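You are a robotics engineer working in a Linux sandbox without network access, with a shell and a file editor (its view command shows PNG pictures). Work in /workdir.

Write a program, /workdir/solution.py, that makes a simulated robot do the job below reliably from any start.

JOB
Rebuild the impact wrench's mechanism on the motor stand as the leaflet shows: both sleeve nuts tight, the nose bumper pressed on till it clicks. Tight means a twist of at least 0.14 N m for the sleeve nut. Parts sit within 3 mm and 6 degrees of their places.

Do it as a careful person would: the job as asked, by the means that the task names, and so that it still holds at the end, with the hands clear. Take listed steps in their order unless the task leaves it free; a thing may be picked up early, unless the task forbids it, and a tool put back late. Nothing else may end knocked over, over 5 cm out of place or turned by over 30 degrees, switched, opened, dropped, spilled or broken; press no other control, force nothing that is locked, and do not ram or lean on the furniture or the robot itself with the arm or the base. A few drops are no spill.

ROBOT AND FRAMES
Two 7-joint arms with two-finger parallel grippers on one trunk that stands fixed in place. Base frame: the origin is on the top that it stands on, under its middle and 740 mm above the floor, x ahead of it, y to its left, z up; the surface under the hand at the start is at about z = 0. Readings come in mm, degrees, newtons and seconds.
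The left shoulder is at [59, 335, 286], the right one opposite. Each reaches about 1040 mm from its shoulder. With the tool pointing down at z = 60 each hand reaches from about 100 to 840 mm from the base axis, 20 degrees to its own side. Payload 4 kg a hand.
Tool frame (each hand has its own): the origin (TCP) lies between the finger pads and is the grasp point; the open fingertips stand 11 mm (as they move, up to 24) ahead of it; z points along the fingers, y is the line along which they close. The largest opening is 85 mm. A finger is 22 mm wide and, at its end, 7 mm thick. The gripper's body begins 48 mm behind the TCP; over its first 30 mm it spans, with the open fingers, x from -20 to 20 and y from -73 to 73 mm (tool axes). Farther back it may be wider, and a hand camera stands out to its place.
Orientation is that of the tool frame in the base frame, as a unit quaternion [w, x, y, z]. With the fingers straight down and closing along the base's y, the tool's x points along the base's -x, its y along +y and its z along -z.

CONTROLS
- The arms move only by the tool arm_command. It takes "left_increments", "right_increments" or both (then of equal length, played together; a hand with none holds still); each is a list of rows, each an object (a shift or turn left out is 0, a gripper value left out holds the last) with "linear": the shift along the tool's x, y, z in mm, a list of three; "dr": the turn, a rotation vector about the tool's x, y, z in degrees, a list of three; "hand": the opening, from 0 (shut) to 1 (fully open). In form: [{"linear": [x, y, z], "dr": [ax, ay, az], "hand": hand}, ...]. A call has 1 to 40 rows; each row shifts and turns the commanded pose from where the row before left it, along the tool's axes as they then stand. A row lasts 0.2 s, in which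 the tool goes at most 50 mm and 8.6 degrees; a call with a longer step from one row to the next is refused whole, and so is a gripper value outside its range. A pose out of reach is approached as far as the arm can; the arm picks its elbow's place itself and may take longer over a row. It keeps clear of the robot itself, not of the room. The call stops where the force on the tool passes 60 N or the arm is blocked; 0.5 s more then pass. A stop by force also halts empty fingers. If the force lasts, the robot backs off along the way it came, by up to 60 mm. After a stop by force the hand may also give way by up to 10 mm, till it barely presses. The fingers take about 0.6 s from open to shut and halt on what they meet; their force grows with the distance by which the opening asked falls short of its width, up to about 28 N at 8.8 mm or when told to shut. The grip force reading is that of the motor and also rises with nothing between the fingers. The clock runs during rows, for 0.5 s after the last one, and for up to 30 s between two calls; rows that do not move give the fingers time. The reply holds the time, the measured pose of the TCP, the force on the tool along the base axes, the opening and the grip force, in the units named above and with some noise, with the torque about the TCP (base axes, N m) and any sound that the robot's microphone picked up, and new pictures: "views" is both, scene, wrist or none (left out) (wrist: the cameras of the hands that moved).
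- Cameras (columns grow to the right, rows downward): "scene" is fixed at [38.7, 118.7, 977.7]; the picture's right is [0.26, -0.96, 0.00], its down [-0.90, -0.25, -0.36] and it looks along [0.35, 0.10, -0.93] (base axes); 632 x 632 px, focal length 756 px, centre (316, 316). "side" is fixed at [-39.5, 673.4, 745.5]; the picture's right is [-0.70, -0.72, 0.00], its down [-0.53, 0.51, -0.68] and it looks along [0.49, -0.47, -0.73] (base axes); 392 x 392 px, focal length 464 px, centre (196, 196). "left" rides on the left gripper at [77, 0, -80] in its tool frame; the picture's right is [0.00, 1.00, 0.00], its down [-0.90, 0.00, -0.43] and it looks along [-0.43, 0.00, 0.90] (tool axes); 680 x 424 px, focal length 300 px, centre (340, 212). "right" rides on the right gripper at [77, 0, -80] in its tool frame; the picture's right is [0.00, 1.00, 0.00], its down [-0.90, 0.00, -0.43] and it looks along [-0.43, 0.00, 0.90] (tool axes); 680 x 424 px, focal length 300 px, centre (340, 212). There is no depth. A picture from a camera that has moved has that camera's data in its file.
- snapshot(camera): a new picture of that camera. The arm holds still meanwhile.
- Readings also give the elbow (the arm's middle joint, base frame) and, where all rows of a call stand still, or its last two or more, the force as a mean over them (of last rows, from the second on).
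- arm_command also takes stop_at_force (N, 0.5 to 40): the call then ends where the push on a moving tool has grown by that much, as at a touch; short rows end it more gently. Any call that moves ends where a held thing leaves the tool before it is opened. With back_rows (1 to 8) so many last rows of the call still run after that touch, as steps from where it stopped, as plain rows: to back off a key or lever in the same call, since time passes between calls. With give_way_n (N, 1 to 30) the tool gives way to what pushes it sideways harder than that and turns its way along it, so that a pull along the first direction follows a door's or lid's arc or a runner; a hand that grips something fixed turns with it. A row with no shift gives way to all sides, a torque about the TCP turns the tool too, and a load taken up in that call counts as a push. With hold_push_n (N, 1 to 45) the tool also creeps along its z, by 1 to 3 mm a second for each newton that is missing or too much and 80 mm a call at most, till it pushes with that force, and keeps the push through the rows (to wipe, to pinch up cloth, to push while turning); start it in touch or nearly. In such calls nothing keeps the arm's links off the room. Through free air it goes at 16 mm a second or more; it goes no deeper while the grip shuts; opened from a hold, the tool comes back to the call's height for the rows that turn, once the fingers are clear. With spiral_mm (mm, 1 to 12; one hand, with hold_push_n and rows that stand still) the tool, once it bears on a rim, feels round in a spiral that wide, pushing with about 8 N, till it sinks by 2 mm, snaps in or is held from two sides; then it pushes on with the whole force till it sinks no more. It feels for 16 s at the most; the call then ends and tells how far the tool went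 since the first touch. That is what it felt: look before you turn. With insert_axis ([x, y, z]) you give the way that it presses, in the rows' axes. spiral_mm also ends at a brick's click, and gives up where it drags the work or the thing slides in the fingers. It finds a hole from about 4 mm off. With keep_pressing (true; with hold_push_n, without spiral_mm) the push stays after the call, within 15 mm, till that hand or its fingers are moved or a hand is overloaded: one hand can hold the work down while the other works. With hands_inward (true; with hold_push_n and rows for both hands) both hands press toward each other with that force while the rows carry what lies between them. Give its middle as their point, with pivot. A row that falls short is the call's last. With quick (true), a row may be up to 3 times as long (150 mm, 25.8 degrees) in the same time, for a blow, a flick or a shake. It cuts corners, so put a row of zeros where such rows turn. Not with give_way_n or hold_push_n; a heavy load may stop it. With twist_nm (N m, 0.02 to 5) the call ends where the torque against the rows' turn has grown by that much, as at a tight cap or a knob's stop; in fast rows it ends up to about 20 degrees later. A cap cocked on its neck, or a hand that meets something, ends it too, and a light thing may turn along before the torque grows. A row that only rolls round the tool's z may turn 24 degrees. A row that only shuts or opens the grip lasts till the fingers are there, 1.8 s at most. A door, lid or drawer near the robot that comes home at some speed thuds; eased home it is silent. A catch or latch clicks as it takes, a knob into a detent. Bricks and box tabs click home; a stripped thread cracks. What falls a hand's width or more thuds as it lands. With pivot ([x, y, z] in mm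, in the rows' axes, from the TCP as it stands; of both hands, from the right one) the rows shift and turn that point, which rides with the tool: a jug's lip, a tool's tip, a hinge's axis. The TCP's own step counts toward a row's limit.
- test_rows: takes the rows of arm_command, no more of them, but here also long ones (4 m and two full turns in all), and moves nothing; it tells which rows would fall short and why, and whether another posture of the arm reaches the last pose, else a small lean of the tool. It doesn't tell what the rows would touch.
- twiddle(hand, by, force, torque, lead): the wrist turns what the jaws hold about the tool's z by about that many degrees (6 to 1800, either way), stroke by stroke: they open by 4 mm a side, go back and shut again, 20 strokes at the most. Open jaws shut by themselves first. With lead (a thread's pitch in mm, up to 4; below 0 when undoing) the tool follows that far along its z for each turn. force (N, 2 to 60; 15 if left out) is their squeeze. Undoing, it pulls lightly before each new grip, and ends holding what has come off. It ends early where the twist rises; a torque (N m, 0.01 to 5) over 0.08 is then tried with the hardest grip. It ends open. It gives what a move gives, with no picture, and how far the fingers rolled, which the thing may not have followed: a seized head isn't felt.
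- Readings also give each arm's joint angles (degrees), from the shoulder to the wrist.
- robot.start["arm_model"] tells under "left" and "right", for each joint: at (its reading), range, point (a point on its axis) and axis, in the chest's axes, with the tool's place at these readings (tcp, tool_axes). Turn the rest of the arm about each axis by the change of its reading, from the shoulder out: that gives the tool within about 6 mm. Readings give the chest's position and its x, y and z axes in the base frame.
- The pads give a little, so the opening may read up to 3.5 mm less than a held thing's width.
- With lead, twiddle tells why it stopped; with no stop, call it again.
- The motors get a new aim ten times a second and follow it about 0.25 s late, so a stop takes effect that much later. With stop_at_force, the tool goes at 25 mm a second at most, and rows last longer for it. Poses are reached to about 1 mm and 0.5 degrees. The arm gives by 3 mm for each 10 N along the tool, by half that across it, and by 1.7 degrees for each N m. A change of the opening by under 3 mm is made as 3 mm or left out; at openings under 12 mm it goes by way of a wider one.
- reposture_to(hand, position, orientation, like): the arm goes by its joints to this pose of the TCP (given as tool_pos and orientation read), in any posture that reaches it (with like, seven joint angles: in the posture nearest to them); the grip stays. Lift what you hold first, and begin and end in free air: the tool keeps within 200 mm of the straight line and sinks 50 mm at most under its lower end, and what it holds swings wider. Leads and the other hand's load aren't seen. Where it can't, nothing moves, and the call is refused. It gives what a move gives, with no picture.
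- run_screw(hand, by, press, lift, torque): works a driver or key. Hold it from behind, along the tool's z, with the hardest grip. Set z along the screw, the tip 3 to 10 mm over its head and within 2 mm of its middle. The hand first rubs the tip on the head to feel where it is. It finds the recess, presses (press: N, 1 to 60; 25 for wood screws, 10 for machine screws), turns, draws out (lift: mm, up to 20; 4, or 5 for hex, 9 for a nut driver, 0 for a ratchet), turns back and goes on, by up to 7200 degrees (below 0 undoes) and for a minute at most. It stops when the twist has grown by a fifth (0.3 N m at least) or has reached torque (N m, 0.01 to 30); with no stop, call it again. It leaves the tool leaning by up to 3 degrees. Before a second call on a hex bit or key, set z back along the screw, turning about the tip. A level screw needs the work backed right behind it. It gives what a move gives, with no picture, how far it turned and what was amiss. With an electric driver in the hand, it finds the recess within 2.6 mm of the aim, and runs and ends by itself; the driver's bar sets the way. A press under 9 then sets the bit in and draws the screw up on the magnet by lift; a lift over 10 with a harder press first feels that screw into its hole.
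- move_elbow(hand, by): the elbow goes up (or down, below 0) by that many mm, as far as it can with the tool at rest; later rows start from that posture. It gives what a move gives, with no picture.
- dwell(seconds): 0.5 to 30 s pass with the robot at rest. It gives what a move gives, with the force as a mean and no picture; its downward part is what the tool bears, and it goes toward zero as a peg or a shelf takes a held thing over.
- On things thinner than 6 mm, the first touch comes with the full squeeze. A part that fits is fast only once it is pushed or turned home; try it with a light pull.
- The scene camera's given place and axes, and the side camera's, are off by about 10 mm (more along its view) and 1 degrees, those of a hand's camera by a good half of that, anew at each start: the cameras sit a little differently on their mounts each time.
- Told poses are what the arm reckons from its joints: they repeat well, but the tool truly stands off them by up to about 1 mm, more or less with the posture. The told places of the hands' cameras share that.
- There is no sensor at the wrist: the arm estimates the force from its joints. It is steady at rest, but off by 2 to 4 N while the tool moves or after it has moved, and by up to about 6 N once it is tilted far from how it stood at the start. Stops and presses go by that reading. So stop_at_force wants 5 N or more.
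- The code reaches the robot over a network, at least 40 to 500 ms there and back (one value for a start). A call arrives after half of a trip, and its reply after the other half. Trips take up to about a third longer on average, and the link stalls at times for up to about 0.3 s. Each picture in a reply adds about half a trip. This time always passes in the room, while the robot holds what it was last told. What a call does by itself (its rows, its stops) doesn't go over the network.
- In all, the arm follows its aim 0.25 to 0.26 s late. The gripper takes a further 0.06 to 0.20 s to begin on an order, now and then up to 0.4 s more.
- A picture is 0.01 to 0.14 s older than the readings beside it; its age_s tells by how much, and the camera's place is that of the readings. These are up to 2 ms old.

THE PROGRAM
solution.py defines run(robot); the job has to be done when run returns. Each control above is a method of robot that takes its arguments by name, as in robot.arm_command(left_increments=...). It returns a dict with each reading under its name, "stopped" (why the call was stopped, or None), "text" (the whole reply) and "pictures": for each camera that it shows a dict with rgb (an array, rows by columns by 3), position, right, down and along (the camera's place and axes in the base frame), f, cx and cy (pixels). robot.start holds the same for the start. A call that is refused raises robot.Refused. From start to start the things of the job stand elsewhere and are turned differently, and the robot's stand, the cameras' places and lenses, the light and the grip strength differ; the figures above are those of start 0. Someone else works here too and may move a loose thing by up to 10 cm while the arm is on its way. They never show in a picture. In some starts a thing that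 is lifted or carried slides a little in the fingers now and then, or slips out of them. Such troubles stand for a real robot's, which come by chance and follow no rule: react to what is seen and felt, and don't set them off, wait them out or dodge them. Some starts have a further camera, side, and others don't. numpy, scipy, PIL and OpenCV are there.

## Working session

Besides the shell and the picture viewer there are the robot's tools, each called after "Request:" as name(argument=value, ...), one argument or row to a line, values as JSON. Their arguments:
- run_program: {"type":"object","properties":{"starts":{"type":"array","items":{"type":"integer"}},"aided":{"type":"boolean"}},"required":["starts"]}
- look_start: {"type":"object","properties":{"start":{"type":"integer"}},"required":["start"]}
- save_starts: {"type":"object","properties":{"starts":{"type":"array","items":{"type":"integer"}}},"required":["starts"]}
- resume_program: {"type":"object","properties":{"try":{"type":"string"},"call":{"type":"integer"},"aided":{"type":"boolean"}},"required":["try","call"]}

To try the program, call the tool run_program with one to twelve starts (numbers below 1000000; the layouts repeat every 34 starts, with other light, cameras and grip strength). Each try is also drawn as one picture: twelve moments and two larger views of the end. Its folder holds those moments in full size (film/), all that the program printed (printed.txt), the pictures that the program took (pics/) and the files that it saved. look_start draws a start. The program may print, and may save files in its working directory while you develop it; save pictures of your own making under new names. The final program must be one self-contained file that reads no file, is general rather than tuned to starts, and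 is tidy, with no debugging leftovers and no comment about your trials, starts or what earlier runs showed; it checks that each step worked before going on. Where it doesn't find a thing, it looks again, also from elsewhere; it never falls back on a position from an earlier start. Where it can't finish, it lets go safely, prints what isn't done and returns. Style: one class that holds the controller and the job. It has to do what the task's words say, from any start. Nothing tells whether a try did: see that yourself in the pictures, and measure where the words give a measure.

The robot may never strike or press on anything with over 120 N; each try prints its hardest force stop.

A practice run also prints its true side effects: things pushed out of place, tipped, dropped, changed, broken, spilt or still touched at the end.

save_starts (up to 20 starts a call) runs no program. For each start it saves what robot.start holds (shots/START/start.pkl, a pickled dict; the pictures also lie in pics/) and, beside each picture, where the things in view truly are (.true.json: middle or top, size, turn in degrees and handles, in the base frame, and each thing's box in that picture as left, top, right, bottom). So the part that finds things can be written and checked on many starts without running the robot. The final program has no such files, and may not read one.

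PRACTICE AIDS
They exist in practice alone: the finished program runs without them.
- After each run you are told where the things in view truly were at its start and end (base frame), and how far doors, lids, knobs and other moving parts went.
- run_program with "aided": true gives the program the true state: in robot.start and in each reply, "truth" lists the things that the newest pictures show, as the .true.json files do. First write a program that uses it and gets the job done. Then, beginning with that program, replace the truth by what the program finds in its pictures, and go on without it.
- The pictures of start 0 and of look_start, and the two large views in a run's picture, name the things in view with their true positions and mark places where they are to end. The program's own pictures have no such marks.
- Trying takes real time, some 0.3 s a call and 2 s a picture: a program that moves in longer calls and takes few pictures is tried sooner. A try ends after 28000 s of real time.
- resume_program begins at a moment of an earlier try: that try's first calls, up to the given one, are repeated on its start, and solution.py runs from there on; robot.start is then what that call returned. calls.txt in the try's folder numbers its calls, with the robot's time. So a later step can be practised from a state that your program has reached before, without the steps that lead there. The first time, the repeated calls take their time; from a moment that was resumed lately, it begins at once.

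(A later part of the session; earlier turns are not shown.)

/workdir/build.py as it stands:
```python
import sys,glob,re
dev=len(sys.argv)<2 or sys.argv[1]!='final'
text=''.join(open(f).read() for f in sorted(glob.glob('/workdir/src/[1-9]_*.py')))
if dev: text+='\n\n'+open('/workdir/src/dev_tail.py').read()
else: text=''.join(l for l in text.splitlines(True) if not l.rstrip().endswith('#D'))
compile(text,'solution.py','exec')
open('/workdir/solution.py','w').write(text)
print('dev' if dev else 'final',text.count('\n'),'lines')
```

```bash
cd /workdir; sed -n 1,440p src/4_job.py
```

```text
# ---------------------------------------------------------------- the job

class Mechanic:
    """Works both arms, one at a time, keeps track of the bench and carries out the leaflet's steps."""

    def __init__(self, robot):
        self.robot, self.reading, self.heard = robot, robot.start, ''
        chest = np.array(robot.start['chest position'])
        self.arms = {hand: read_arm(robot.start['arm_model'][hand], chest) for hand in SIDE}
        self.errors = {hand: (np.eye(4), np.eye(4)) for hand in SIDE}
        self.hand, self.board, self.hues, self.stand = 'left', None, None, None
        self.fixtures, self.loose, self.built = [], [], []
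        self.hem = None  # the places that the cloth covers, where the fingers would pinch it
        self.held, self.hold = None, None  # the thing in the fingers, and its pose in the tool frame
        self.span, self.opening = 0, 0  # the fingers' width on it, and the width that lets it go
        self.leads = []  # where to look for the things whose places aren't known: kind and place, the likeliest first
        self.doubted = []  # kinds and places of the finds that came to nothing
        self.troubles = 0  # how often something went wrong; after each time, things are looked at from other sides
        self.tried = []  # the tool poses of the grips that were set out for since the last one that held
        self.aim = self.tool()

    # ---- readings and pictures

    def call(self, control, aim=None, **arguments):
        """Gives an order, keeps track of the pose that the arm aims at, and tells why it was stopped, if it was."""
        self.reading = getattr(self.robot, control)(**arguments)
        stopped, tool = self.reading['stopped'] or '', self.tool()
        trace(self, control, arguments, aim)  #D
        self.heard += str(self.reading.get('heard', ''))
        if stopped or aim is None or norm(difference(tool, aim)) > 3:
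            self.aim = tool
        else:
            self.aim = nudged(aim, 0.1 * difference(tool, aim), aim[:3, 3])
        if self.held:
            self.check_grip(stopped)
        return stopped

    def check_grip(self, stopped):
        force, soft = self.sensed('gripper_force'), self.held.kind is BUMPER
        if 'left the tool' in stopped or self.width() < 3 or (soft and force < 0.7):
            self.part_with()
            raise RuntimeError('it slipped out of the fingers')
        if not soft and (force < 5 or self.width() < self.span - 3):
            raise RuntimeError('it slid in the fingers')

    def part_with(self):
        """Notes that the held thing is no longer held, and where that was."""
        self.leads.insert(0, (self.held.kind, self.aim[:2, 3]))
        self.held = None

    def sensed(self, name):
        return np.array(self.reading[f'{self.hand}_{name}'])

    def width(self):
        return float(self.sensed('width'))

    def tool(self):
        axes = Rotation.from_quat(np.roll(self.sensed('orientation'), -1)).as_matrix()
        return self.errors[self.hand][1] @ frame(self.sensed('tool_pos'), axes)

    def camera(self):
        """The hand camera's pose in the tool frame."""
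        return CAMERA @ self.errors[self.hand][0]

    def look(self):
        """A view from the hand's camera, with the fingers masked."""
        picture = self.robot.snapshot(camera=self.hand)['pictures'][self.hand]
        mount, offset = self.errors[self.hand]
        axes = Rotation.from_matrix(np.c_[picture['right'], picture['down'], picture['along']]).as_matrix()
        lens = SimpleNamespace(pose=self.camera(), f=picture['f'], centre=np.array([picture['cx'], picture['cy']]) - 0.5)
        free = np.zeros(picture['rgb'].shape[:2], np.float32)
        free[3:-3, 3:-3] = 1
        for block in gripper(round(self.width()))[0].blocks:
            grown = corners(block, 8 if self.board is None else 0.6)
            cv2.fillConvexPoly(free, cv2.convexHull(np.int32(project(lens, grown))), 0)
        pose = offset @ frame(picture['position'], axes) @ mount
        return make_view(np.float32(picture['rgb']) / 255, pose, lens.f, lens.centre, self.hand, free)

    # ---- room to move

    def things(self):
        return [thing for thing in [self.stand, *self.built, *self.loose] if thing is not None]

    def bodies(self, skip=None):
        return [(thing.kind.shape, thing.pose) for thing in self.things() if thing is not skip]

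    def summit(self):
        """The height of the highest thing."""
        return max([0] + [apply(pose, shape.rims)[:, 2].max() for shape, pose in self.bodies()])

    def floor(self, places):
        return BOARD_TOP * (beyond(self.board, BOARD_SLAB, places).max(1) < 0)

    def gaps(self, points, skip=None, most=30.0):
        """How far each point is from everything but the bench."""
        gaps = np.full(points.shape[:-1], most)
        for shape, pose in self.fixtures + self.bodies(skip):
            near = norm(points - apply(pose, shape.middle), axis=-1) < shape.reach + most
            gaps[near] = np.minimum(gaps[near], distance(shape.blocks, apply(inverse(pose), points[near])))
        return gaps

    def bench_gaps(self, points):
        return np.minimum(points[..., 2], distance(BOARD.blocks, apply(inverse(self.board), points)))

    def clearance(self, points, skip=None):
        """How far each point is from everything. The bench, which is known best, counts as twice as far."""
        return np.minimum(2 * self.bench_gaps(points), self.gaps(points, skip, 45.0))

    def room(self, poses, width, skip=None):
        """The hand's clearance at each tool pose; the farther back from the fingertips, the more is kept in reserve."""
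        points = gripper(round(width))[1]
        return (self.clearance(apply(poses, points), skip) - reserve(points)).min(-1)

    def slack(self, poses):
        """How easily the arm reaches each tool pose, with its forearm clear of everything."""
        arm = posture(self.arms[self.hand], poses)
        return np.minimum(arm.slack, self.gaps(arm.forearm, most=100.0).min(1) - 55)

    def load(self, poses):
        """Points on the held thing, at each of these tool poses."""
        return apply(poses @ self.hold, self.held.kind.shape.rims[::3]) if self.held else apply(poses, np.zeros((1, 3)))

    def ceiling(self, pose):
        """The height to which the arm can take the tool straight up from this pose."""
        reached = posture(self.arms[self.hand], raised(pose, np.arange(10, 450, 10)[:, None])).slack > 2
        return pose[2, 3] + 10 * np.cumprod(reached).sum()

    def route(self, goal):
        """The corners of the lowest clear way to the goal (up, across, down), and which way round the wrist rolls."""
        start = self.aim
        lowest = max(start[2, 3], goal[2, 3], 0 if self.held or norm((goal - start)[:2, 3]) < 100 else 145)
        for height, long_way in itertools.product(np.arange(lowest, 430, 20), (False, True)):
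            top = [raised(pose, min(height, self.ceiling(pose)) - pose[2, 3]) for pose in (start, goal)]
            across = sweep(*top, 12, long_way)
            arm = posture(self.arms[self.hand], np.r_[sweep(start, top[0], 20), across, sweep(top[1], goal, 20)])
            if arm.slack.min() > 0 and abs(np.diff(arm.joints, axis=0)).max() < 60:
                step = difference(*top)
                near = norm(step[:3]) < 6 and norm(step[3:]) < 6 and not long_way
                if near or min(self.room(across, self.width()).min(), self.clearance(self.load(across)).min()) > 12:
                    return top, long_way
        return None, False

    # ---- moves

    def command(self, rows, aim=None, **options):
        return self.call('arm_command', aim, **{f'{self.hand}_increments': rows}, **options)

    def follow(self, poses, **options):
        """Takes the tool through these poses, a row for each; tells why it stopped short, if it did."""
        for first in range(0, len(poses), 40):
            some = poses[first:first + 40]
            rows = [{'linear': row[:3, 3].tolist(), 'dr': Rotation.from_matrix(row[:3, :3]).as_rotvec(degrees=True).tolist()}
                    for row in inverse(np.r_[[self.aim], some[:-1]]) @ some]
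            stopped = self.command(rows, some[-1], **options)
            if stopped:
                return stopped
        return ''

    def glide(self, goal, step=30):
        """A straight move through free air. Fingers that merely part from something go on."""
        stopped = self.follow(sweep(self.aim, goal, step))
        if 'left the tool' in stopped:
            stopped = self.follow(sweep(self.aim, goal, step))
        if stopped:
            raise RuntimeError(stopped)

    def strayed(self):
        """Whether the elbow has left its upright place and come near the wall."""
        arm = self.arms[self.hand]
        return self.sensed('elbow')[1] - arm.wall < min(125, posture(arm, self.aim[None]).gap[0] - 25)

    def lift_elbow(self):
        self.call('move_elbow', self.aim, hand=self.hand, by=100)

    def cross(self, start, goal, step, long_way=False):
        """Glides in stretches, as the elbow strays on the way, and tells whether it got there.

        It gives up where the elbow nears the wall or the arm falls short."""
        arm, poses = self.arms[self.hand], sweep(start, goal, step, long_way)
        stray = 9 + 0.8 * norm(apply(poses[0], -Z * arm.hand) - apply(start, -Z * arm.hand))
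        while len(poses) and norm(difference(goal, self.aim)) > 1:
            count = int(np.clip((self.sensed('elbow')[1] - arm.wall - 75) / stray, 1, 20))
            halt, poses = poses[:count][-1], poses[count:]
            self.glide(halt, step)
            if self.strayed():
                log('elbow', self.sensed('elbow')[1] - arm.wall, posture(arm, self.aim[None]).gap[0])  #D
                self.lift_elbow()
            if self.strayed() or norm(difference(halt, self.tool())) > 6:
                log('gives up', difference(halt, self.tool()))  #D
                return False
        return True

    def feel(self, goal, step):
        """A slow, straight move that ends at a touch; tells whether it did."""
        return bool(self.follow(sweep(self.aim, goal, step), stop_at_force=7))

    def swing(self, goal):
        """Goes by the joints to a pose high over the bench, ending with the elbow up."""
        told = inverse(self.errors[self.hand][1]) @ goal
        stopped = self.call('reposture_to', goal, hand=self.hand, position=told[:3, 3].tolist(),
                            orientation=np.roll(Rotation.from_matrix(told[:3, :3]).as_quat(), 1).tolist(),
                            like=posture(self.arms[self.hand], goal[None]).joints[0].tolist())
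        if stopped:
            raise RuntimeError(stopped)

    def travel(self, goal):
        """Takes the tool over whatever is in the way to the goal."""
        top, long_way = self.route(goal)
        log('travel', goal[:3, 3], None if top is None else round(top[0][2, 3]), long_way)  #D
        if top is not None:
            self.rise(top[0][2, 3])
            if self.cross(*top, 35, long_way):
                if abs(self.sensed('joint angles')[2]) > 30:
                    self.lift_elbow()
                if self.cross(self.aim, goal, 20):
                    return
        height = max(330, self.summit() + self.aim[2, 3] - self.load(self.aim)[:, 2].min() + 90)
        self.rise(height)
        self.swing(raised(goal, max(0, height - goal[2, 3])))
        self.glide(goal, 20)

    def rise(self, height):
        if height > self.aim[2, 3] + 1:
            self.glide(raised(self.aim, height - self.aim[2, 3]))

    def set_fingers(self, width):
        self.command([{'hand': float(np.clip(width / OPEN, 0, 1))}, {}, {}], self.aim)

    def stand_by(self):
        """Takes the hand to its waiting place, over its own side of the bench."""
        self.rise(300)
        self.swing(frame([330, 330 * SIDE[self.hand], 380], pointing_down(90 * SIDE[self.hand])))

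    def park(self):
        """Raises the arm so far that the other one can work all over the bench."""
        if self.aim[2, 3] < PARKED - 20:
            self.stand_by()
            self.swing(frame([420, 325 * SIDE[self.hand], PARKED], turn(Y, -90) @ pointing_down(90 * SIDE[self.hand])))

    def use(self, hand):
        if hand != self.hand:
            self.park()
            self.hand = hand
            self.aim = self.tool()
        if self.aim[2, 3] > 600:
            self.stand_by()

    def hands_for(self, place):
        """The hand on the place's side of the stand, and the other one."""
        return sorted(SIDE, key=lambda hand: SIDE[hand] * (self.stand.pose[1, 3] - place[1]))

    # ---- finding things

    def survey(self, shift=(0, 0, 0)):
        """Views of the whole bench by both hands."""
        views, lift = [], max(0, self.summit() - 125)
        for hand in ('right', 'left'):
            self.use(hand)
            self.rise(240 + lift)
            for x, y, z, yaw, pitch in SURVEY:
                place = (np.array([x, y, z + lift]) + shift) * [1, SIDE[hand], 1]
                self.swing(frame(place, pointing_down(SIDE[hand] * yaw, pitch)))
                views.append(self.look())
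        return views

    def views_round(self, place):
        """Views of a place from four sides."""
        views = []
        for yaw in SIDE[self.hand] * (np.array([0, 90, 180, 270]) + 35 * self.troubles % 90):
            poses = np.array([frame(place, pointing_down(yaw + more, pitch)) @ frame(-CAMERA[:3, 3] - CAMERA[:3, 2] * span)
                              for span, pitch, more in itertools.product((260, 320), (0, 20, -15, 35), (0, -30, 30))])
            poses = poses[(self.slack(poses) > 5) & (self.room(poses, self.width()) > 25) & (poses[:, 2, 3] > 145)]
            with suppress(IndexError, self.robot.Refused):
                self.travel(poses[0])
                views.append(self.look())
        keep_views('round', views)  #D
        return views

    def map_bench(self):
        """Calibrates the cameras, and finds the board, what stands round it, the stand and the parts."""
        views, self.errors = adjust_views(self.survey())
        self.aim = self.errors[self.hand][1] @ self.aim
        keep_views('survey', views)  #D
        self.find_board(views)
        self.locate(views, self.board[:2, 3], 480)

    def find_board(self, views):
        poses = resting(BOARD, np.eye(3), combinations(np.arange(250, 450, 2.5), np.arange(-280, 280, 2.5)), 0)
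        pose = poses[likeness(BOARD, poses, views[::2], 32, 12).argmax()]
        self.board = fit(BOARD, pose, views, [3, 3, 0.01, 0.01, 0.01, 1])[0]
        log('board', self.board[:3, 3])  #D
        heap, self.hem = find_cloth(self.board, views)
        self.fixtures = [(TRUNK, np.eye(4)), (WALLS, self.board), (LEAFLET, find_leaflet(self.board, views)), *heap]
        for arm in self.arms.values():
            arm.wall = self.board[1, 3] - SIDE_WALL
        places = apply(self.board, BOARD_FACE)
        self.hues = {hand: warmth(mosaic([view for view in views if view.hand == hand], places)) for hand in SIDE}

    def missing(self):
        """The kinds of the things whose places aren't known, once for each thing."""
        wanted = [STAND] + [step.kind for step in STEPS]
        for thing in self.things() + [self.held] * bool(self.held):
            wanted.remove(thing.kind)
        return wanted

    def weigh(self, kind, pose, views, reaches=(2, 1.5, 1), others=(), doubt=None):
        """A thing fitted to the views near this pose, with the merit of the fit."""
        shape = kind.shape
        near = views_of(apply(pose, shape.middle), views)
        if not near:
            return SimpleNamespace(kind=kind, pose=pose, views=[], merit=0, vague=False)
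        doubt = doubt or ([3, 3, 0.2, 0.05, 0.05, 8] if tilt_of(pose) < 2 else [3, 3, 1.5, 6, 6, 8])
        pose, share = fit(shape, pose, near, doubt, reaches, others)
        core = apply(pose, shape.core)
        hue = np.median([warmth(lookup(view.image, project(view, core))) - self.hues[view.hand] for view in near])
        merit = likeness(shape, pose[None], near)[0] + share - np.clip(max(kind.hue[0] - hue, hue - kind.hue[1]), 0, 0.25)
        return SimpleNamespace(kind=kind, pose=pose, views=[], merit=merit, vague=False)

    def suspicion(self, thing):
        """What it counts against a find that others in the same place have come to nothing."""
        return 0.08 * sum(norm(place - thing.pose[:3, 3]) < kind.shape.reach for kind, place in self.doubted if kind is thing.kind)

    def candidates(self, kind, views, centre, radius):
        """The likeliest things of this kind round a place."""
        shape, large = kind.shape, kind.shape.reach > 40
        low, high = np.maximum(centre - radius, [50, -750]), np.minimum(centre + radius, [620, 750])
        if large:
            places = combinations(*(np.arange(a, b, 5 if shape.reach > 50 else 3.5) for a, b in zip(low, high)))
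            places = places[beyond(self.board, BOARD_SLAB, places).max(1) < (30 if radius < 500 and not self.stand else 200)]
        else:
            places = busy_places(views, low, high, shape.reach)
        slabs = [(self.board, BOARD_SLAB)]
        if self.stand and kind is not STAND:
            slabs += [(self.stand.pose, STAND_FOOT), (self.stand.pose, STAND_PLATE)]
        poses = likeliest(shape, rest_poses(kind, places, slabs), list(map(coarse, views)) if large else views)
        others = [] if kind is STAND else self.bodies()
        for other, pose in others + self.fixtures:
            poses = poses[distance(other.blocks, apply(inverse(pose) @ poses, shape.core[:20])).min(1) > -1.5]
        found = []
        while len(poses) and len(found) < 12:
            close = frame(combinations(np.arange(-3, 3.1), np.arange(-3, 3.1), [0])) @ poses[0]
            pose = close[likeness(shape, close, views).argmax()]
            thing = self.weigh(kind, pose, views, (4, 3, 2, 1.5, 1) if large else (2, 1.5, 1), others)
            rims = apply(thing.pose, shape.rims)
            afloat = min([self.bench_gaps(rims).min()] + [distance(other.blocks, apply(inverse(at), rims)).min() for other, at in others])
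            thing.merit += distinctness(shape, thing.pose, views)
            thing.merit *= (1 + len(views_of(apply(thing.pose, shape.middle), views, 3))) / 4
            thing.merit -= 0.06 * np.clip(abs(afloat) - 1, 0, 5) + 0.2 * (tilt_of(thing.pose) / 180) ** 2 + self.suspicion(thing)
            found.append(thing)
            middles = apply(poses, shape.middle)
            apart = norm(middles - middles[0], axis=1) > max(5, 0.3 * shape.reach)
            poses = poses[apart | (poses[:, :3, 2] @ poses[0, :3, 2] < 0.9)]
        return found

    def locate(self, views, centre, radius, only=None, lowest=SURE):
        """Looks for the missing things round a place. The plainest are taken first, and their edges blanked for the rest."""
        rest = list(views)
        for least in (1.05, 0.85, lowest):
            kinds = {kind.name: kind for kind in self.missing() if only is None or kind is only}.values()
            if not kinds:
                return
            leaflet = [body for body in self.fixtures if body[0] is LEAFLET]
            for k, view in enumerate(views):
                rest[k] = without(view, self.bodies() + [(BOARD, self.board)] * (least < 1), leaflet)
            found = [thing for kind in kinds for thing in self.candidates(kind, rest, centre, radius)]
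            for thing in sorted(found, key=lambda thing: -thing.merit):
                if thing.merit > least and thing.kind in self.missing() and not any(overlapping(thing, other) for other in self.things()):
                    thing.vague = only is None and thing.merit < PLAIN
                    self.admit(thing, views)
                elif least == lowest and thing.kind in self.missing():
                    log('  not', thing.kind.name, apply(thing.pose, thing.kind.shape.middle).round(1), round(tilt_of(thing.pose)), round(thing.merit, 2)) if thing.merit > 0.2 else 0  #D
                    self.leads.append((thing.kind, thing.pose[:2, 3]))

    def admit(self, thing, views):
        """Adds a found thing to those known. Its pins tell which way round the stand is."""
        log('found', thing.kind.name, apply(thing.pose, thing.kind.shape.middle).round(1), round(tilt_of(thing.pose)), round(thing.merit, 2))  #D
        near = views_of(apply(thing.pose, thing.kind.shape.middle), views, 10)
        thing.views = near[:3]
        if thing.kind is STAND:
            turned = self.weigh(STAND, thing.pose @ frame(axes=turn(Z, 180)), views)
            self.stand = max(thing, turned, key=lambda stand: fit(PIN_HEADS, stand.pose, near, [0.3] * 6, (1.5, 1))[1])
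        else:
            self.loose.append(thing)

    def on_stand(self, step, views):
        """The step's part as the views show it best on its way down to its place."""
        heights = {step.place[2], step.place[2] + step.proud, *(gate - 1.5 for gate in step.gates)}
        poses = [self.stand.pose @ frame((*step.place[:2], height)) for height in sorted(heights)]
        rest, found = [without(view, self.bodies()) for view in views], []
        for pose in poses:
            part, alone = (self.weigh(step.kind, pose, some, others=self.bodies(), doubt=[0.7, 0.7, 1.5, 0.3, 0.3, 4])
                           for some in (views, rest))
            part.merit = (part.merit + alone.merit) / 2 - self.suspicion(part)
            found.append(part)
        log('on stand', [(round(float((inverse(self.stand.pose) @ thing.pose)[2, 3]) - step.place[2], 1), round(float(thing.merit), 2)) for thing in found])  #D
        return max(found, key=lambda thing: thing.merit + 0.1 * self.in_place(thing, step))

    def in_place(self, thing, step):
        """Whether the thing sits in the step's place, or would with only its screwing or pressing left to do."""
        offset = difference(inverse(self.stand.pose) @ thing.pose, frame(step.place))
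        period = thing.kind.period
        turned = abs((offset[5] + period / 2) % period - period / 2) if period else 0
        return norm(offset[:2]) < 2.5 and -2.5 < offset[2] < 2.5 + step.proud and tilt_of(thing.pose) < 5 and turned < 5

    def search_leads(self, step, lowest):
        """Looks from close by round the likeliest places of a part that is missing, or was seen only vaguely."""
        for thing in self.loose:
            if thing.kind is step.kind and thing.vague:
                self.miss(thing)
        places = [place for kind, place in self.leads if kind is step.kind]
        self.leads = [lead for lead in self.leads if lead[0] is not step.kind]
        for _ in range(3):
            if places and step.kind in self.missing():
                centre = places[0]
                places = [place for place in places if norm(place - centre) > 80]
                self.use(self.hands_for(centre)[0])
                near_stand = norm(centre - self.stand.pose[:2, 3]) < 70
                views = self.views_round(np.r_[centre, (self.stand.pose[2, 3] + step.place[2]) * near_stand])
                if views and near_stand:
                    self.check_stand(views)
                    part = self.on_stand(step, views)
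                    self.loose += [part] * bool(part.merit > SEEN + 0.1 * (not self.in_place(part, step)))
                if views:
                    self.locate(views, centre, 150, step.kind, lowest)

    def search(self, step):
        """Looks for the step's part if its place isn't known: where it is likeliest, then all over the bench."""
        for shift, lowest in ((None, SURE), ((25, -10, 0), 0.45), ((-10, -35, 10), 0.3)):
            if shift and (self.stand is None or step.kind in self.missing()):
                views = self.survey(shift)
                keep_views('again', views)  #D
                known, self.loose, self.leads = self.loose, [], []
                self.locate(views, self.board[:2, 3], 700)
                for thing in known:
                    if thing.kind in self.missing() and not any(overlapping(thing, other) for other in self.things()):
                        self.loose.append(thing)
            if self.stand:
                self.search_leads(step, lowest)
```

```bash
cd /workdir; sed -n 441,900p src/4_job.py; cat src/dev_tail.py
```

```text
        if self.stand is None or step.kind not in [thing.kind for thing in self.loose]:
            raise LookupError('not found: ' + ', '.join(kind.name for kind in self.missing()))

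    # ---- planning grips

    def overhead(self, step):
        """The height over the stand's base at which the step's part is first lined up."""
        return max(step.gates[0] + 25, self.summit() - self.stand.pose[2, 3] + 20)

    def serves(self, hand, step):
        """Whether this hand can hold the step's part high enough over its place."""
        tools = frame((*step.place[:2], self.overhead(step) + step.kind.tip + 35), pointing_down(np.arange(0, 360, 60)))
        return posture(self.arms[hand], self.stand.pose @ tools).slack.max() > 3

    def placings(self, step, grip):
        """Poses of the part on the stand, turned in each way that fits, and how good each is with this grip."""
        poses = frame(step.place, turn(Z, np.arange(0, 360, step.kind.period or 5)))
        tools = self.stand.pose @ poses @ grip
        room = np.minimum(self.room(tools, step.kind.width), self.room(tools, step.kind.width + 7))
        slack = np.minimum(self.slack(tools), self.slack(raised(tools, self.overhead(step) - step.place[2])))
        return poses, np.where(slack > 3, np.minimum(room, 12) + 0.01 * np.minimum(slack, 40), -99)

    def free_spots(self, thing, lean):
        """Roomy places on the hand's side of the board or table, where the thing could be put; the best first."""
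        spread = thing.kind.shape.reach if lean > 80 else norm(thing.kind.shape.rims[:, :2], axis=1).max()
        places = self.board[:2, 3] + combinations(range(-160, 161, 20), range(-460, 461, 20))
        places = places[(SIDE[self.hand] * (places[:, 1] - self.stand.pose[1, 3]) > -90) & (places[:, 0] > 190)]
        out = beyond(self.board, BOARD_SLAB, places).max(1)
        spots = np.c_[places, self.floor(places)]
        free = np.minimum(self.gaps(spots + 5 * Z, thing, 200.0) - spread, 130 if lean > 80 else 55)
        reach = self.slack(frame(spots + 20 * Z, pointing_down(0)))
        keep = ((out < -spread - 15) | (out > spread + 35)) & (free > 20) & (reach > 8)
        costs = 0.08 * norm(places - thing.pose[:2, 3], axis=1) + 40 * (out > 0) - free
        spots = spots[keep][np.argsort(costs[keep])]
        cells = np.unique(spots[:, :2] // 60, axis=0, return_index=True)[1]
        return spots[np.sort(cells)[:30]]

    def staging(self, thing, grip, width, steepest=180):
        """A tool pose that puts the thing, held like this, down on a free spot; None if there is none.

        It is laid on its side only where the hand could then take it nearer to its top."""
        shape, leans = thing.kind.shape, leanings(thing)
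        slant = np.degrees(np.arctan2(grip[2, 0], -grip[2, 2]))
        regrip = frame(axes=turn(Y, (np.copysign(60, slant) - slant) * (abs(grip[2, 1]) < 0.7)))
        for lean in leans[(leans < steepest) & (headroom(shape, grip, width, leans) > 3)]:
            for spot in self.free_spots(thing, lean):
                tools = frame(spot, turn(Z, np.arange(0, 360, 20))) @ leant(shape, grip, lean) @ grip
                needed = [tools, backed(tools, 45), raised(tools, 80)]
                needed += [backed(tools @ regrip, way) for way in (12, STANDOFF) if lean > 80]
                slack = np.minimum.reduce([self.slack(poses) for poses in needed])
                if slack.max() > 10:
                    room = np.minimum.reduce([self.room(poses[slack > 10], width + 8, thing) for poses in needed])
                    if room.max() > 3:
                        return tools[slack > 10][np.argmax(np.minimum(room, 10) + 0.02 * slack[slack > 10])]
        return None

    def usable(self, thing, pose, width, grips, merits):
        """Plans for those grips on the thing in this pose that the arm reaches and the hand has room for; the best come early."""
        tools = pose @ grips
        slack = np.minimum.reduce([self.slack(backed(tools, way)) for way in (0, STANDOFF)] + [self.slack(raised(tools, 50))])
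        alike = sum(norm((tools - tool)[:, :3] * [20, 20, 20, 1], axis=(1, 2)) < 12 for tool in self.tried)
        tips = apply(tools, combinations([-11, -4, 4, 11], [-width / 2, width / 2], [fingertip(width)]))
        hem = self.hem.query(tips[..., :2], distance_upper_bound=12)[0]
        merits = merits + 0.05 * np.minimum(slack, 40) - 4 * alike - np.maximum(12 - hem.min(1), 0) - 30 * (hem < 2.5).sum(1)
        order = np.array([k for k in np.argsort(-merits) if slack[k] > 3], int)
        for first in range(0, len(order), 100):
            some, plans = order[first:first + 100], []
            some = some[distance(thing.kind.shape.blocks, apply(grips[some], gripper(round(width + 4))[1])).min(1) > 0.7]
            for opening, most in ((width + 12, 8), (width + 7, 2.5)):
                room = np.minimum.reduce([self.room(backed(tools[some], way), size, thing)
                                          for way, size in ((0, width), (0, opening), (15, opening), (STANDOFF, opening))])
                plans += [SimpleNamespace(pose=pose, grip=grips[k], width=width, opening=opening, merit=merits[k] + min(free, most))
                          for k, free in zip(some, room) if free > 2.5]
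                some = some[room <= 2.5]
            yield from sorted(plans, key=lambda plan: -plan.merit)

    def square_plan(self, thing, step):
        """The best grip from straight above that also serves to put the part on; None if there is none."""
        kind = thing.kind
        grips = grip_poses(combinations(range(0, 360, 10), [0], [8 * (kind is SUN)], [kind.tip], [0]), kind.width)
        plans = list(self.usable(thing, thing.pose, kind.width, grips, 0)) if tilt_of(thing.pose) < 2 else []
        for plan in plans if kind.period else ():
            plan.merit += self.placings(step, plan.grip)[1].max()
        return max((plan for plan in plans if plan.merit > 0), key=lambda plan: plan.merit, default=None)

    def slanting_plan(self, thing):
        """The best grip by which the thing can be stood on a free spot; None if there is none. Few of any slant are tried."""
        poses, tally = [thing.pose], defaultdict(itertools.count)
        if thing.kind in REVERSIBLE and tilt_of(thing.pose) > 60:
            poses.append(thing.pose @ frame(2 * thing.kind.shape.middle, turn(X, 180)))
        plans = heapq.merge(*(self.usable(thing, pose, *way) for pose in poses for way in slanting_grips(thing, pose)),
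                            key=lambda plan: -plan.merit)
        varied = (plan for plan in plans if next(tally[(plan.width, *np.round(6 * plan.grip[2, :3]))]) < 4)
        while some := list(itertools.islice(varied, 16)):
            for steepest, plan in itertools.product((80, 180), some):
                if self.staging(thing, plan.grip, plan.width, steepest) is not None:
                    return plan
        return None

    def plan_pick(self, thing, step):
        """Chooses the hand and the grip for the thing, to do the step or else to put it down; None if there is none."""
        working, hands = self.hand, self.hands_for(thing.pose[:2, 3])
        if len(self.tried) % 4 == 3 or (step and not self.serves(hands[0], step)):
            hands.reverse()
        for hand in hands:
            self.hand = hand
            square = step and self.serves(hand, step) and self.square_plan(thing, step)
            plan = square or self.slanting_plan(thing)
            self.hand = working
            if plan:
                thing.pose, plan.hand, plan.square = plan.pose, hand, bool(square)
                log('plan', thing.kind.name, hand, plan.square, 'pitch', round(180 - tilt_of(plan.grip)), 'pick', round(180 - tilt_of(thing.pose @ plan.grip)), 'w', plan.width, plan.opening, 'merit', round(plan.merit, 1))  #D
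                return plan
        return None

    # ---- picking up and putting down

    def miss(self, thing):
        """Marks the thing as one that has to be found again."""
        self.loose = [other for other in self.loose if other is not thing]
        self.leads.insert(0, (thing.kind, thing.pose[:2, 3]))

    def doubt(self, thing):
        self.miss(thing)
        self.doubted.append((thing.kind, thing.pose[:3, 3]))

    def nearest(self, step):
        """The loose part for this step that is nearest to its place; fallen and troublesome ones come last."""
        place = apply(self.stand.pose, np.array(step.place))
        return min((thing for thing in self.loose if thing.kind is step.kind),
                   key=lambda thing: norm(thing.pose[:3, 3] - place) + 400 * (tilt_of(thing.pose) > 5) + 2000 * self.suspicion(thing))

    def sight(self, thing):
        """Looks at a loose thing from close by and corrects its pose; tells how far off that was."""
        view, kind, before, others = self.look(), thing.kind, thing.pose, self.bodies(thing)
        upright = tilt_of(before) < 2
        yaws = np.arange(-kind.period / 2, kind.period / 2, 6) if upright and kind.period else [0]
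        poses = nudged(before, combinations(range(-12, 13), range(-12, 13), [0], [0], [0], yaws), before[:3, 3])
        here, there = (self.weigh(kind, pose, [view], (3, 2, 1.5, 1, 1), others)
                       for pose in (before, poses[likeness(kind.shape, poses, [view]).argmax()]))
        seen = there if there.merit > here.merit + 0.04 else here
        log('sight', kind.name, difference(seen.pose, before), round(here.merit, 2), round(there.merit, 2), round(distinctness(kind.shape, seen.pose, [view]), 2))  #D
        show('sight', view, [(kind.shape, seen.pose)])  #D
        if seen.merit + distinctness(kind.shape, seen.pose, [view]) < 0.42 - self.suspicion(thing):
            self.doubt(thing)
            raise RuntimeError('it is no longer where it was')
        off = norm(apply(seen.pose, kind.shape.rims) - apply(before, kind.shape.rims), axis=1).max()
        thing.views = [view] + thing.views[:3] * bool(off < 4)
        thing.pose = seen.pose if upright else self.weigh(kind, seen.pose, thing.views, others=others).pose
        return off

    def make_room(self, thing):
        """Moves the nearest thing that lies close by this one to a free spot; tells whether there was one to move."""
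        near = [(distance(other.kind.shape.blocks, apply(inverse(other.pose) @ thing.pose, thing.kind.shape.rims)).min(), other)
                for other in self.loose if other is not thing]
        for gap, other in sorted(near, key=lambda entry: entry[0]):
            if gap < 35 and self.plan_pick(other, None):
                log('make room', other.kind.name, gap)  #D
                self.grasp(other)
                self.set_down()
                return True
        return False

    def grasp(self, thing, step=None):
        """Closes the fingers on the thing; tells whether they hold it from straight above, as the step needs."""
        for _ in range(3):
            plan = self.plan_pick(thing, step) or (step and self.make_room(thing) and self.plan_pick(thing, step))
            if not plan:
                self.doubt(thing)
                raise RuntimeError('neither hand can get at it')
            self.use(plan.hand)
            self.tried.append(thing.pose @ plan.grip)
            self.set_fingers(plan.opening)
            self.travel(backed(thing.pose @ plan.grip, STANDOFF))
            if self.sight(thing) < 4 and self.room(thing.pose @ plan.grip, plan.opening, thing) > 1.5:
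                break
            self.tried.pop()
        self.miss(thing)
        self.opening = plan.width + 7
        self.glide(backed(thing.pose @ plan.grip, 22), 15)
        if self.feel(thing.pose @ plan.grip, 3):
            raise RuntimeError('the fingers met something on their way down')
        self.set_fingers(BUMPER_SQUASHED if thing.kind is BUMPER else 0)
        if self.sensed('gripper_force') < 0.7 or (thing.kind is not BUMPER and abs(self.width() - plan.width - 0.5) > 3):
            self.doubt(thing)
            raise RuntimeError('the fingers did not close on it')
        self.held, self.span, self.tried = thing, self.width(), []
        self.hold = centred(thing.kind.shape, inverse(self.tool()) @ thing.pose)
        self.inspect(self.look(), [1.5, 0.5, 0.05, 0.1, 0.1, 3] if plan.square else [1.5, 0.5, 1, 0.1, 2, 2])
        return plan.square

    def inspect(self, view, doubt, may_have_slid=False):
        """Measures how the held thing sits between the fingers, unless they squash it out of shape."""
        if self.held.kind is BUMPER:
            return
        shape, tool = self.held.kind.shape, self.tool()
        own = [view._replace(pose=self.camera())]
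        others = [(other, inverse(tool) @ pose) for other, pose in self.bodies()]
        hold, share = fit(shape, self.hold, own, doubt, (3, 2, 1.5, 1, 1), others)
        log('in hand', difference(hold, self.hold), round(share, 2))  #D
        if may_have_slid:
            tips = fingertip(self.width())
            overlap = tips - apply(self.hold, shape.rims)[:, 2].min()
            ways, swings = combinations(np.arange(0, min(overlap, 30)), range(-30, 31, 3)).T
            poses = nudged(self.hold, np.c_[np.outer(ways, -tool[2, :3]), np.outer(swings, Y)], Z * (tips - 6))
            slid, slid_share = fit(shape, poses[likeness(shape, poses, own).argmax()], own, [1, 0.3, 2, 0.1, 3, 3], (2, 1.5, 1), others)
            log('  slid?', difference(slid, self.hold), round(slid_share, 2), slid_share > 1.5 * share + 0.12)  #D
            if slid_share > 1.5 * share + 0.12:
                hold = slid
        self.hold = hold
        true_hold(self)  #D
        show('hand', own[0], [(shape, hold)], others)  #D

    def fetch(self, step):
        """Takes the step's part up from straight above. Where it can't be taken so, it is first stood on a free spot."""
        for _ in range(4):
            if self.grasp(self.nearest(step), step):
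                self.glide(raised(self.aim, 45 if step.kind is NUT else 20), 8)
                return
            self.set_down()
        raise RuntimeError('it will not stand for a grip from above')

    def free_pose(self):
        """A tool pose that puts the held thing down on a free spot."""
        goal = self.staging(self.held, inverse(self.hold), self.opening - 7)
        if goal is None:
            raise RuntimeError('there is no free spot to put it down')
        return goal

    def set_down(self):
        """Lifts the held thing, stands it on a free spot and lets go."""
        thing, shape = self.held, self.held.kind.shape
        self.glide(raised(self.aim, 20), 8)
        goal = self.free_pose()
        self.travel(raised(goal, 20))
        pose = goal @ self.hold
        self.inspect(self.look(), [0.5, 0.3, 0.5, 0.1, 2, 1], True)
        goal = pose @ inverse(self.hold)
        self.glide(raised(goal, 12))
        self.feel(raised(goal, -6), 1.5)
        self.release()
        place = apply(pose, shape.middle)[None, :2]
        righting = Rotation.align_vectors([Z], [pose[:3, 2]])[0].as_matrix() if tilt_of(pose) < 80 else np.eye(3)
        thing.pose, thing.views = resting(shape, righting @ pose[:3, :3], place, self.floor(place))[0], []
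        self.loose.append(thing)

    def release(self):
        """Opens the fingers and draws them back."""
        if self.held:
            self.part_with()
        if self.width() < self.opening - 2:
            self.set_fingers(self.opening)
        if self.aim[2, 3] < 230:
            back = backed(self.aim, 45)
            self.glide(back if self.room(back, self.width()) > 0 else raised(self.aim, 45), 9)

    def let_go(self):
        """Lowers whatever is still in the fingers, however it hangs there, onto the bench, and takes the hand away."""
        if self.held and self.gaps(self.load(self.aim)).min() > 3:
            self.span = self.width()
            path = sweep(self.aim, self.grounded(), 10)
            if min(self.gaps(self.load(path)).min(), self.room(path, self.span).min()) < 2:
                self.travel(raised(self.free_pose(), 30))
            self.feel(raised(self.grounded(), -4), 3)
        self.release()

    def grounded(self):
        """The tool pose straight below, at which the held thing reaches the bench."""
        load = self.load(self.aim)
        return raised(self.aim, -(load[:, 2] - self.floor(load[:, :2])).min())

    # ---- putting on

    def check_stand(self, views):
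        """Corrects the stand's pose, and with it those of the parts on it, by close views; seeks it if it has moved."""
        others = self.bodies(self.stand) + ([(self.held.kind.shape, self.tool() @ self.hold)] if self.held else [])
        before = self.stand.pose
        pose, share = fit(STAND.shape, before, views, [2, 2, 0.05, 0.05, 0.05, 2], (4, 3, 2, 1.5, 1, 1), others)
        log('stand', difference(pose, before), round(share, 2))  #D
        show('stand', views[0], [(STAND.shape, pose)], others)  #D
        if share < 0.25:
            found = self.candidates(STAND, self.views_round(before[:3, 3] + 50 * Z), before[:2, 3], 130)
            best = max(found, key=lambda stand: stand.merit)
            log('stand again', difference(best.pose, before), best.merit)  #D
            if best.merit < 0.42:
                raise RuntimeError('the stand is not seen')
            pose = best.pose @ frame(axes=turn(Z, 180.0 * (best.pose[:3, 0] @ before[:3, 0] < 0)))
        for thing in [self.stand] + self.built:
            thing.pose = pose @ inverse(before) @ thing.pose

    def whereabouts(self):
        """Where the held part's base is, in the stand's frame."""
        return (inverse(self.stand.pose) @ self.tool() @ self.hold)[:3, 3]

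    def height(self):
        return self.whereabouts()[2]

    def over(self, place, height):
        """The tool pose that holds the part at this height over its place."""
        return self.stand.pose @ raised(place, height - place[2, 3]) @ inverse(self.hold)

    def line_up(self, place, height):
        """Holds the part over its place, and measures both anew."""
        self.travel(self.over(place, height))
        view = self.look()
        self.inspect(view, [1, 0.5, 0.05, 0.1, 0.1, 3], True)
        if tilt_of(self.hold) < 172:
            raise RuntimeError('it hangs askew in the fingers')
        self.check_stand([view])

    def lower(self, step, place):
        """Lowers the part, feeling for its way where it catches; tells whether it went on."""
        rest, heights = step.place[2] + step.proud, [step.gates[0] + 7]
        while heights[-1] > rest - 3:
            heights.append(heights[-1] - (1.5 if any(-3 < heights[-1] - gate < 7 for gate in (*step.gates, rest)) else 4))
        self.travel(self.over(place, heights[0]))
        self.follow(np.array([self.over(place, height) for height in heights[1:]]), stop_at_force=7)
        log('down at', round(self.height() - rest, 1))  #D
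        before = np.inf
        while rest + 2.5 < self.height() < before - 1:
            before = self.height()
            self.command([{}] * 3, hold_push_n=8, spiral_mm=3)
            log('spiral', round(self.height() - rest, 1), self.reading['stopped'])  #D
        return self.height() < max(rest + 2.5, step.gates[-1] - 5) and norm(self.whereabouts()[:2] - step.place[:2]) < 5

    def insert(self, step):
        """Brings the held part to its place on the stand."""
        poses, merits = self.placings(step, inverse(self.hold))
        place, hover, clear = poses[merits.argmax()], step.gates[0] + 8, self.overhead(step)
        log('placing', round(np.degrees(np.arctan2(place[1, 0], place[0, 0]))), round(merits.max(), 1))  #D
        self.line_up(place, clear)
        if self.feel(self.over(place, hover), 4):
            self.glide(self.over(place, clear))
            raise RuntimeError('it meets the stand too early')
        for _ in range(3):
            self.line_up(place, hover)
            if self.lower(step, place):
                return
            self.glide(raised(self.aim, hover - self.height()), 6)
        self.glide(raised(self.aim, clear - self.height()))
        raise RuntimeError('it will not go on')

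    def wind_back(self, step, height):
        """Centres the open hand on the nut, no higher than it should be by now, and turns the wrist back for a long stroke."""
        wound = self.arms[self.hand].signs[6] * self.sensed('joint angles')[6]
        if wound > 0 or tilt_of(self.aim) < 178.5 or self.height() > height + 1:
            self.set_fingers(self.opening)
            upright = Rotation.align_vectors([-Z], [self.aim[:3, 2]])[0].as_matrix() @ self.aim[:3, :3]
            stud = apply(self.stand.pose, np.array(step.place))
            self.glide(frame([*stud[:2], self.aim[2, 3] - max(0, self.height() - height)], upright))
            self.follow(self.aim @ frame(axes=turn(Z, -np.arange(0, wound + 40, 8))))

    def tighten(self, step):
        """Screws the held nut down till it is tight."""
        self.part_with()
        for proud in (step.proud + 2, step.proud / 2, 1, 1, 1, 1):
            self.wind_back(step, step.place[2] + proud)
            stopped = self.call('twiddle', hand=self.hand, by=1800, torque=NUT_TWIST, lead=NUT_LEAD)
            log('twiddle', round(self.height() - step.place[2], 1), stopped)  #D
            if 'twist' in stopped and self.height() < step.place[2] + 3:
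                return
            if stopped:
                self.call('twiddle', hand=self.hand, by=-540, lead=-NUT_LEAD)
                raise RuntimeError('it does not run down its thread: ' + stopped)
        raise RuntimeError('it does not come tight')

    def press(self, step):
        """Presses the bumper down with the fingertips; tells whether it has clicked."""
        width = 33
        reach = frame(Z * (step.kind.shape.rims[:, 2].max() + fingertip(width)), pointing_down(0))
        poses, merits = self.placings(step, reach)
        for attempt in range(3):
            sector = np.arange(len(poses)) * 6 // len(poses) % 3 == attempt
            tool = self.stand.pose @ poses[sector][merits[sector].argmax()] @ reach
            self.set_fingers(width)
            self.travel(raised(tool, 25))
            self.feel(raised(tool, -2), 1.5)
            log('touch', round(self.tool()[2, 3] - tool[2, 3], 1))  #D
            self.command([{}] * 8, hold_push_n=26)
            log('pressed', round(self.tool()[2, 3] - tool[2, 3], 1), self.heard)  #D
            self.glide(raised(tool, 45), 9)
            self.set_fingers(self.opening)
            if 'snap' in self.heard or 'click' in self.heard:
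                return True
        return False

    def put_on(self, step):
        """Does one step of the leaflet from wherever its part is now, and checks it."""
        part = self.nearest(step)
        there = self.in_place(part, step)
        if not there:
            self.fetch(step)
            self.insert(step)
        elif step.kind is NUT:
            self.grasp(part, step)
        if self.held:
            if step.kind is NUT:
                self.tighten(step)
                step = step._replace(proud=0)
            self.release()
            view = self.look()
            part = self.on_stand(step, [view])
            show('sits', view, [(step.kind.shape, part.pose)], self.bodies())  #D
            if part.merit < SEEN or not self.in_place(part, step):
                raise RuntimeError('it is not seen in its place')
        self.miss(part)
        if step.kind is BUMPER and not self.press(step):
            self.doubt(part)
            raise RuntimeError('it has not clicked')
        part.pose = self.stand.pose @ frame(step.place)
        self.built.append(part)

    def carry_out(self, step):
        """Tries the step till it has worked; tells whether it has."""
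        log('\n=====', step.kind.name)  #D
        self.heard = ''
        for attempt in range(12):
            try:
                if attempt:
                    self.let_go()
                if self.board is None:
                    self.map_bench()
                self.search(step)
                self.put_on(step)
                return True
            except (RuntimeError, ValueError, self.robot.Refused) as trouble:
                print(f'{step.kind.name}: {trouble}')
                self.troubles += 1
                log('!!!', trouble, traceback.format_exc() if isinstance(trouble, ValueError) else '')  #D
            except LookupError as trouble:
                print(trouble)
                log(traceback.format_exc())  #D
                break
        return False

    def run(self):
        done = len(list(itertools.takewhile(self.carry_out, STEPS)))
        for tidy in (self.let_go, self.park):
            try:
                tidy()
            except (RuntimeError, self.robot.Refused) as trouble:
                print(f'while taking the hand away: {trouble}')
        print('Done.' if done == len(STEPS) else 'Not put on: ' + ', '.join(step.kind.name for step in STEPS[done:]))


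def run(robot):
    Mechanic(robot).run()
import pickle, time, traceback
np.set_printoptions(suppress=True, linewidth=200, precision=2)
LOG = open('log.txt', 'w')
COUNT = [0]


def log(*a):
    print(*a, file=LOG, flush=True)


def trace(job, control, a, aim):
    r, h = job.reading, job.hand
    rows = a.get(h + '_increments', [])
    opts = {k: v for k, v in a.items() if k not in (h + '_increments', 'hand', 'position', 'orientation', 'like')}
    log('   >', r['clock'], h[0], control[:7], len(rows), opts or '', job.tool()[:3, 3].round(1), '' if aim is None else difference(job.tool(), aim).round(1), 'F', r[h + '_ft_force'], 'Tz', r[h + '_wrist_torque'][2], 'w', r[h + '_width'], r[h + '_gripper_force'],
        'j', [round(v) for v in r[h + '_joint angles']], (r['stopped'] or '').replace('; the commanded pose is now the measured one', '').replace('the force on the tool changed by as much as was asked; the commanded pose now lies on the row\'s line, as far along as the tool got', 'touch'), r.get('heard') or '')


def slim(view):
    return dict(rgb=np.uint8(view.image * 255 + .5), pose=view.pose, f=view.f, centre=view.centre, hand=view.hand, free=view.free.astype(bool))


def keep_views(name, views):
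    COUNT[0] += 1
    pickle.dump([slim(v) for v in views], open(f'{COUNT[0]:03d}_{name}.pk', 'wb'))


def show(name, view, bodies, others=()):
    COUNT[0] += 1
    name = f'{COUNT[0]:03d}_{name}'
    log('  pic', name)
    edges = [project(view, apply(pose, visible_edges(shape, pose, view, others)[0])) for shape, pose in bodies]
    pickle.dump(dict(view=slim(view), edges=edges, poses=[p for _, p in bodies], others=[(s.blocks and [tuple(b) for b in s.blocks], p) for s, p in others]), open(name + '.pk', 'wb'))


TRUTH = [None]


def true_hold(job):
    if TRUTH[0]:
        pose = job.tool() @ job.hold
        c = apply(pose, job.held.kind.shape.middle)
        mine = [t for t in TRUTH[0] if job.held.kind.name in t['name']]
        if mine:
            t = min(mine, key=lambda t: norm(np.array(t['centre']) - c))
            log('  true', (np.array(t['centre']) - c).round(1), 'tilt', t.get('tilt'), round(float(tilt_of(pose))), 'yaw', t.get('yaw'))


class Spy:
    def __init__(self, robot):
        self._r = robot

    def __getattr__(self, name):
        return getattr(self._r, name)

    def snapshot(self, **a):
        r = self._r.snapshot(**a)
        TRUTH[0] = r.get('truth')
        return r


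_run = run


def run(robot):
    try:
        _run(Spy(robot))
    except Exception:
        log(traceback.format_exc())
        print(traceback.format_exc()[-600:])
```

```bash
cd /workdir; python3 build.py; diff -rq src src_e
```

```text
dev 1720 lines
```

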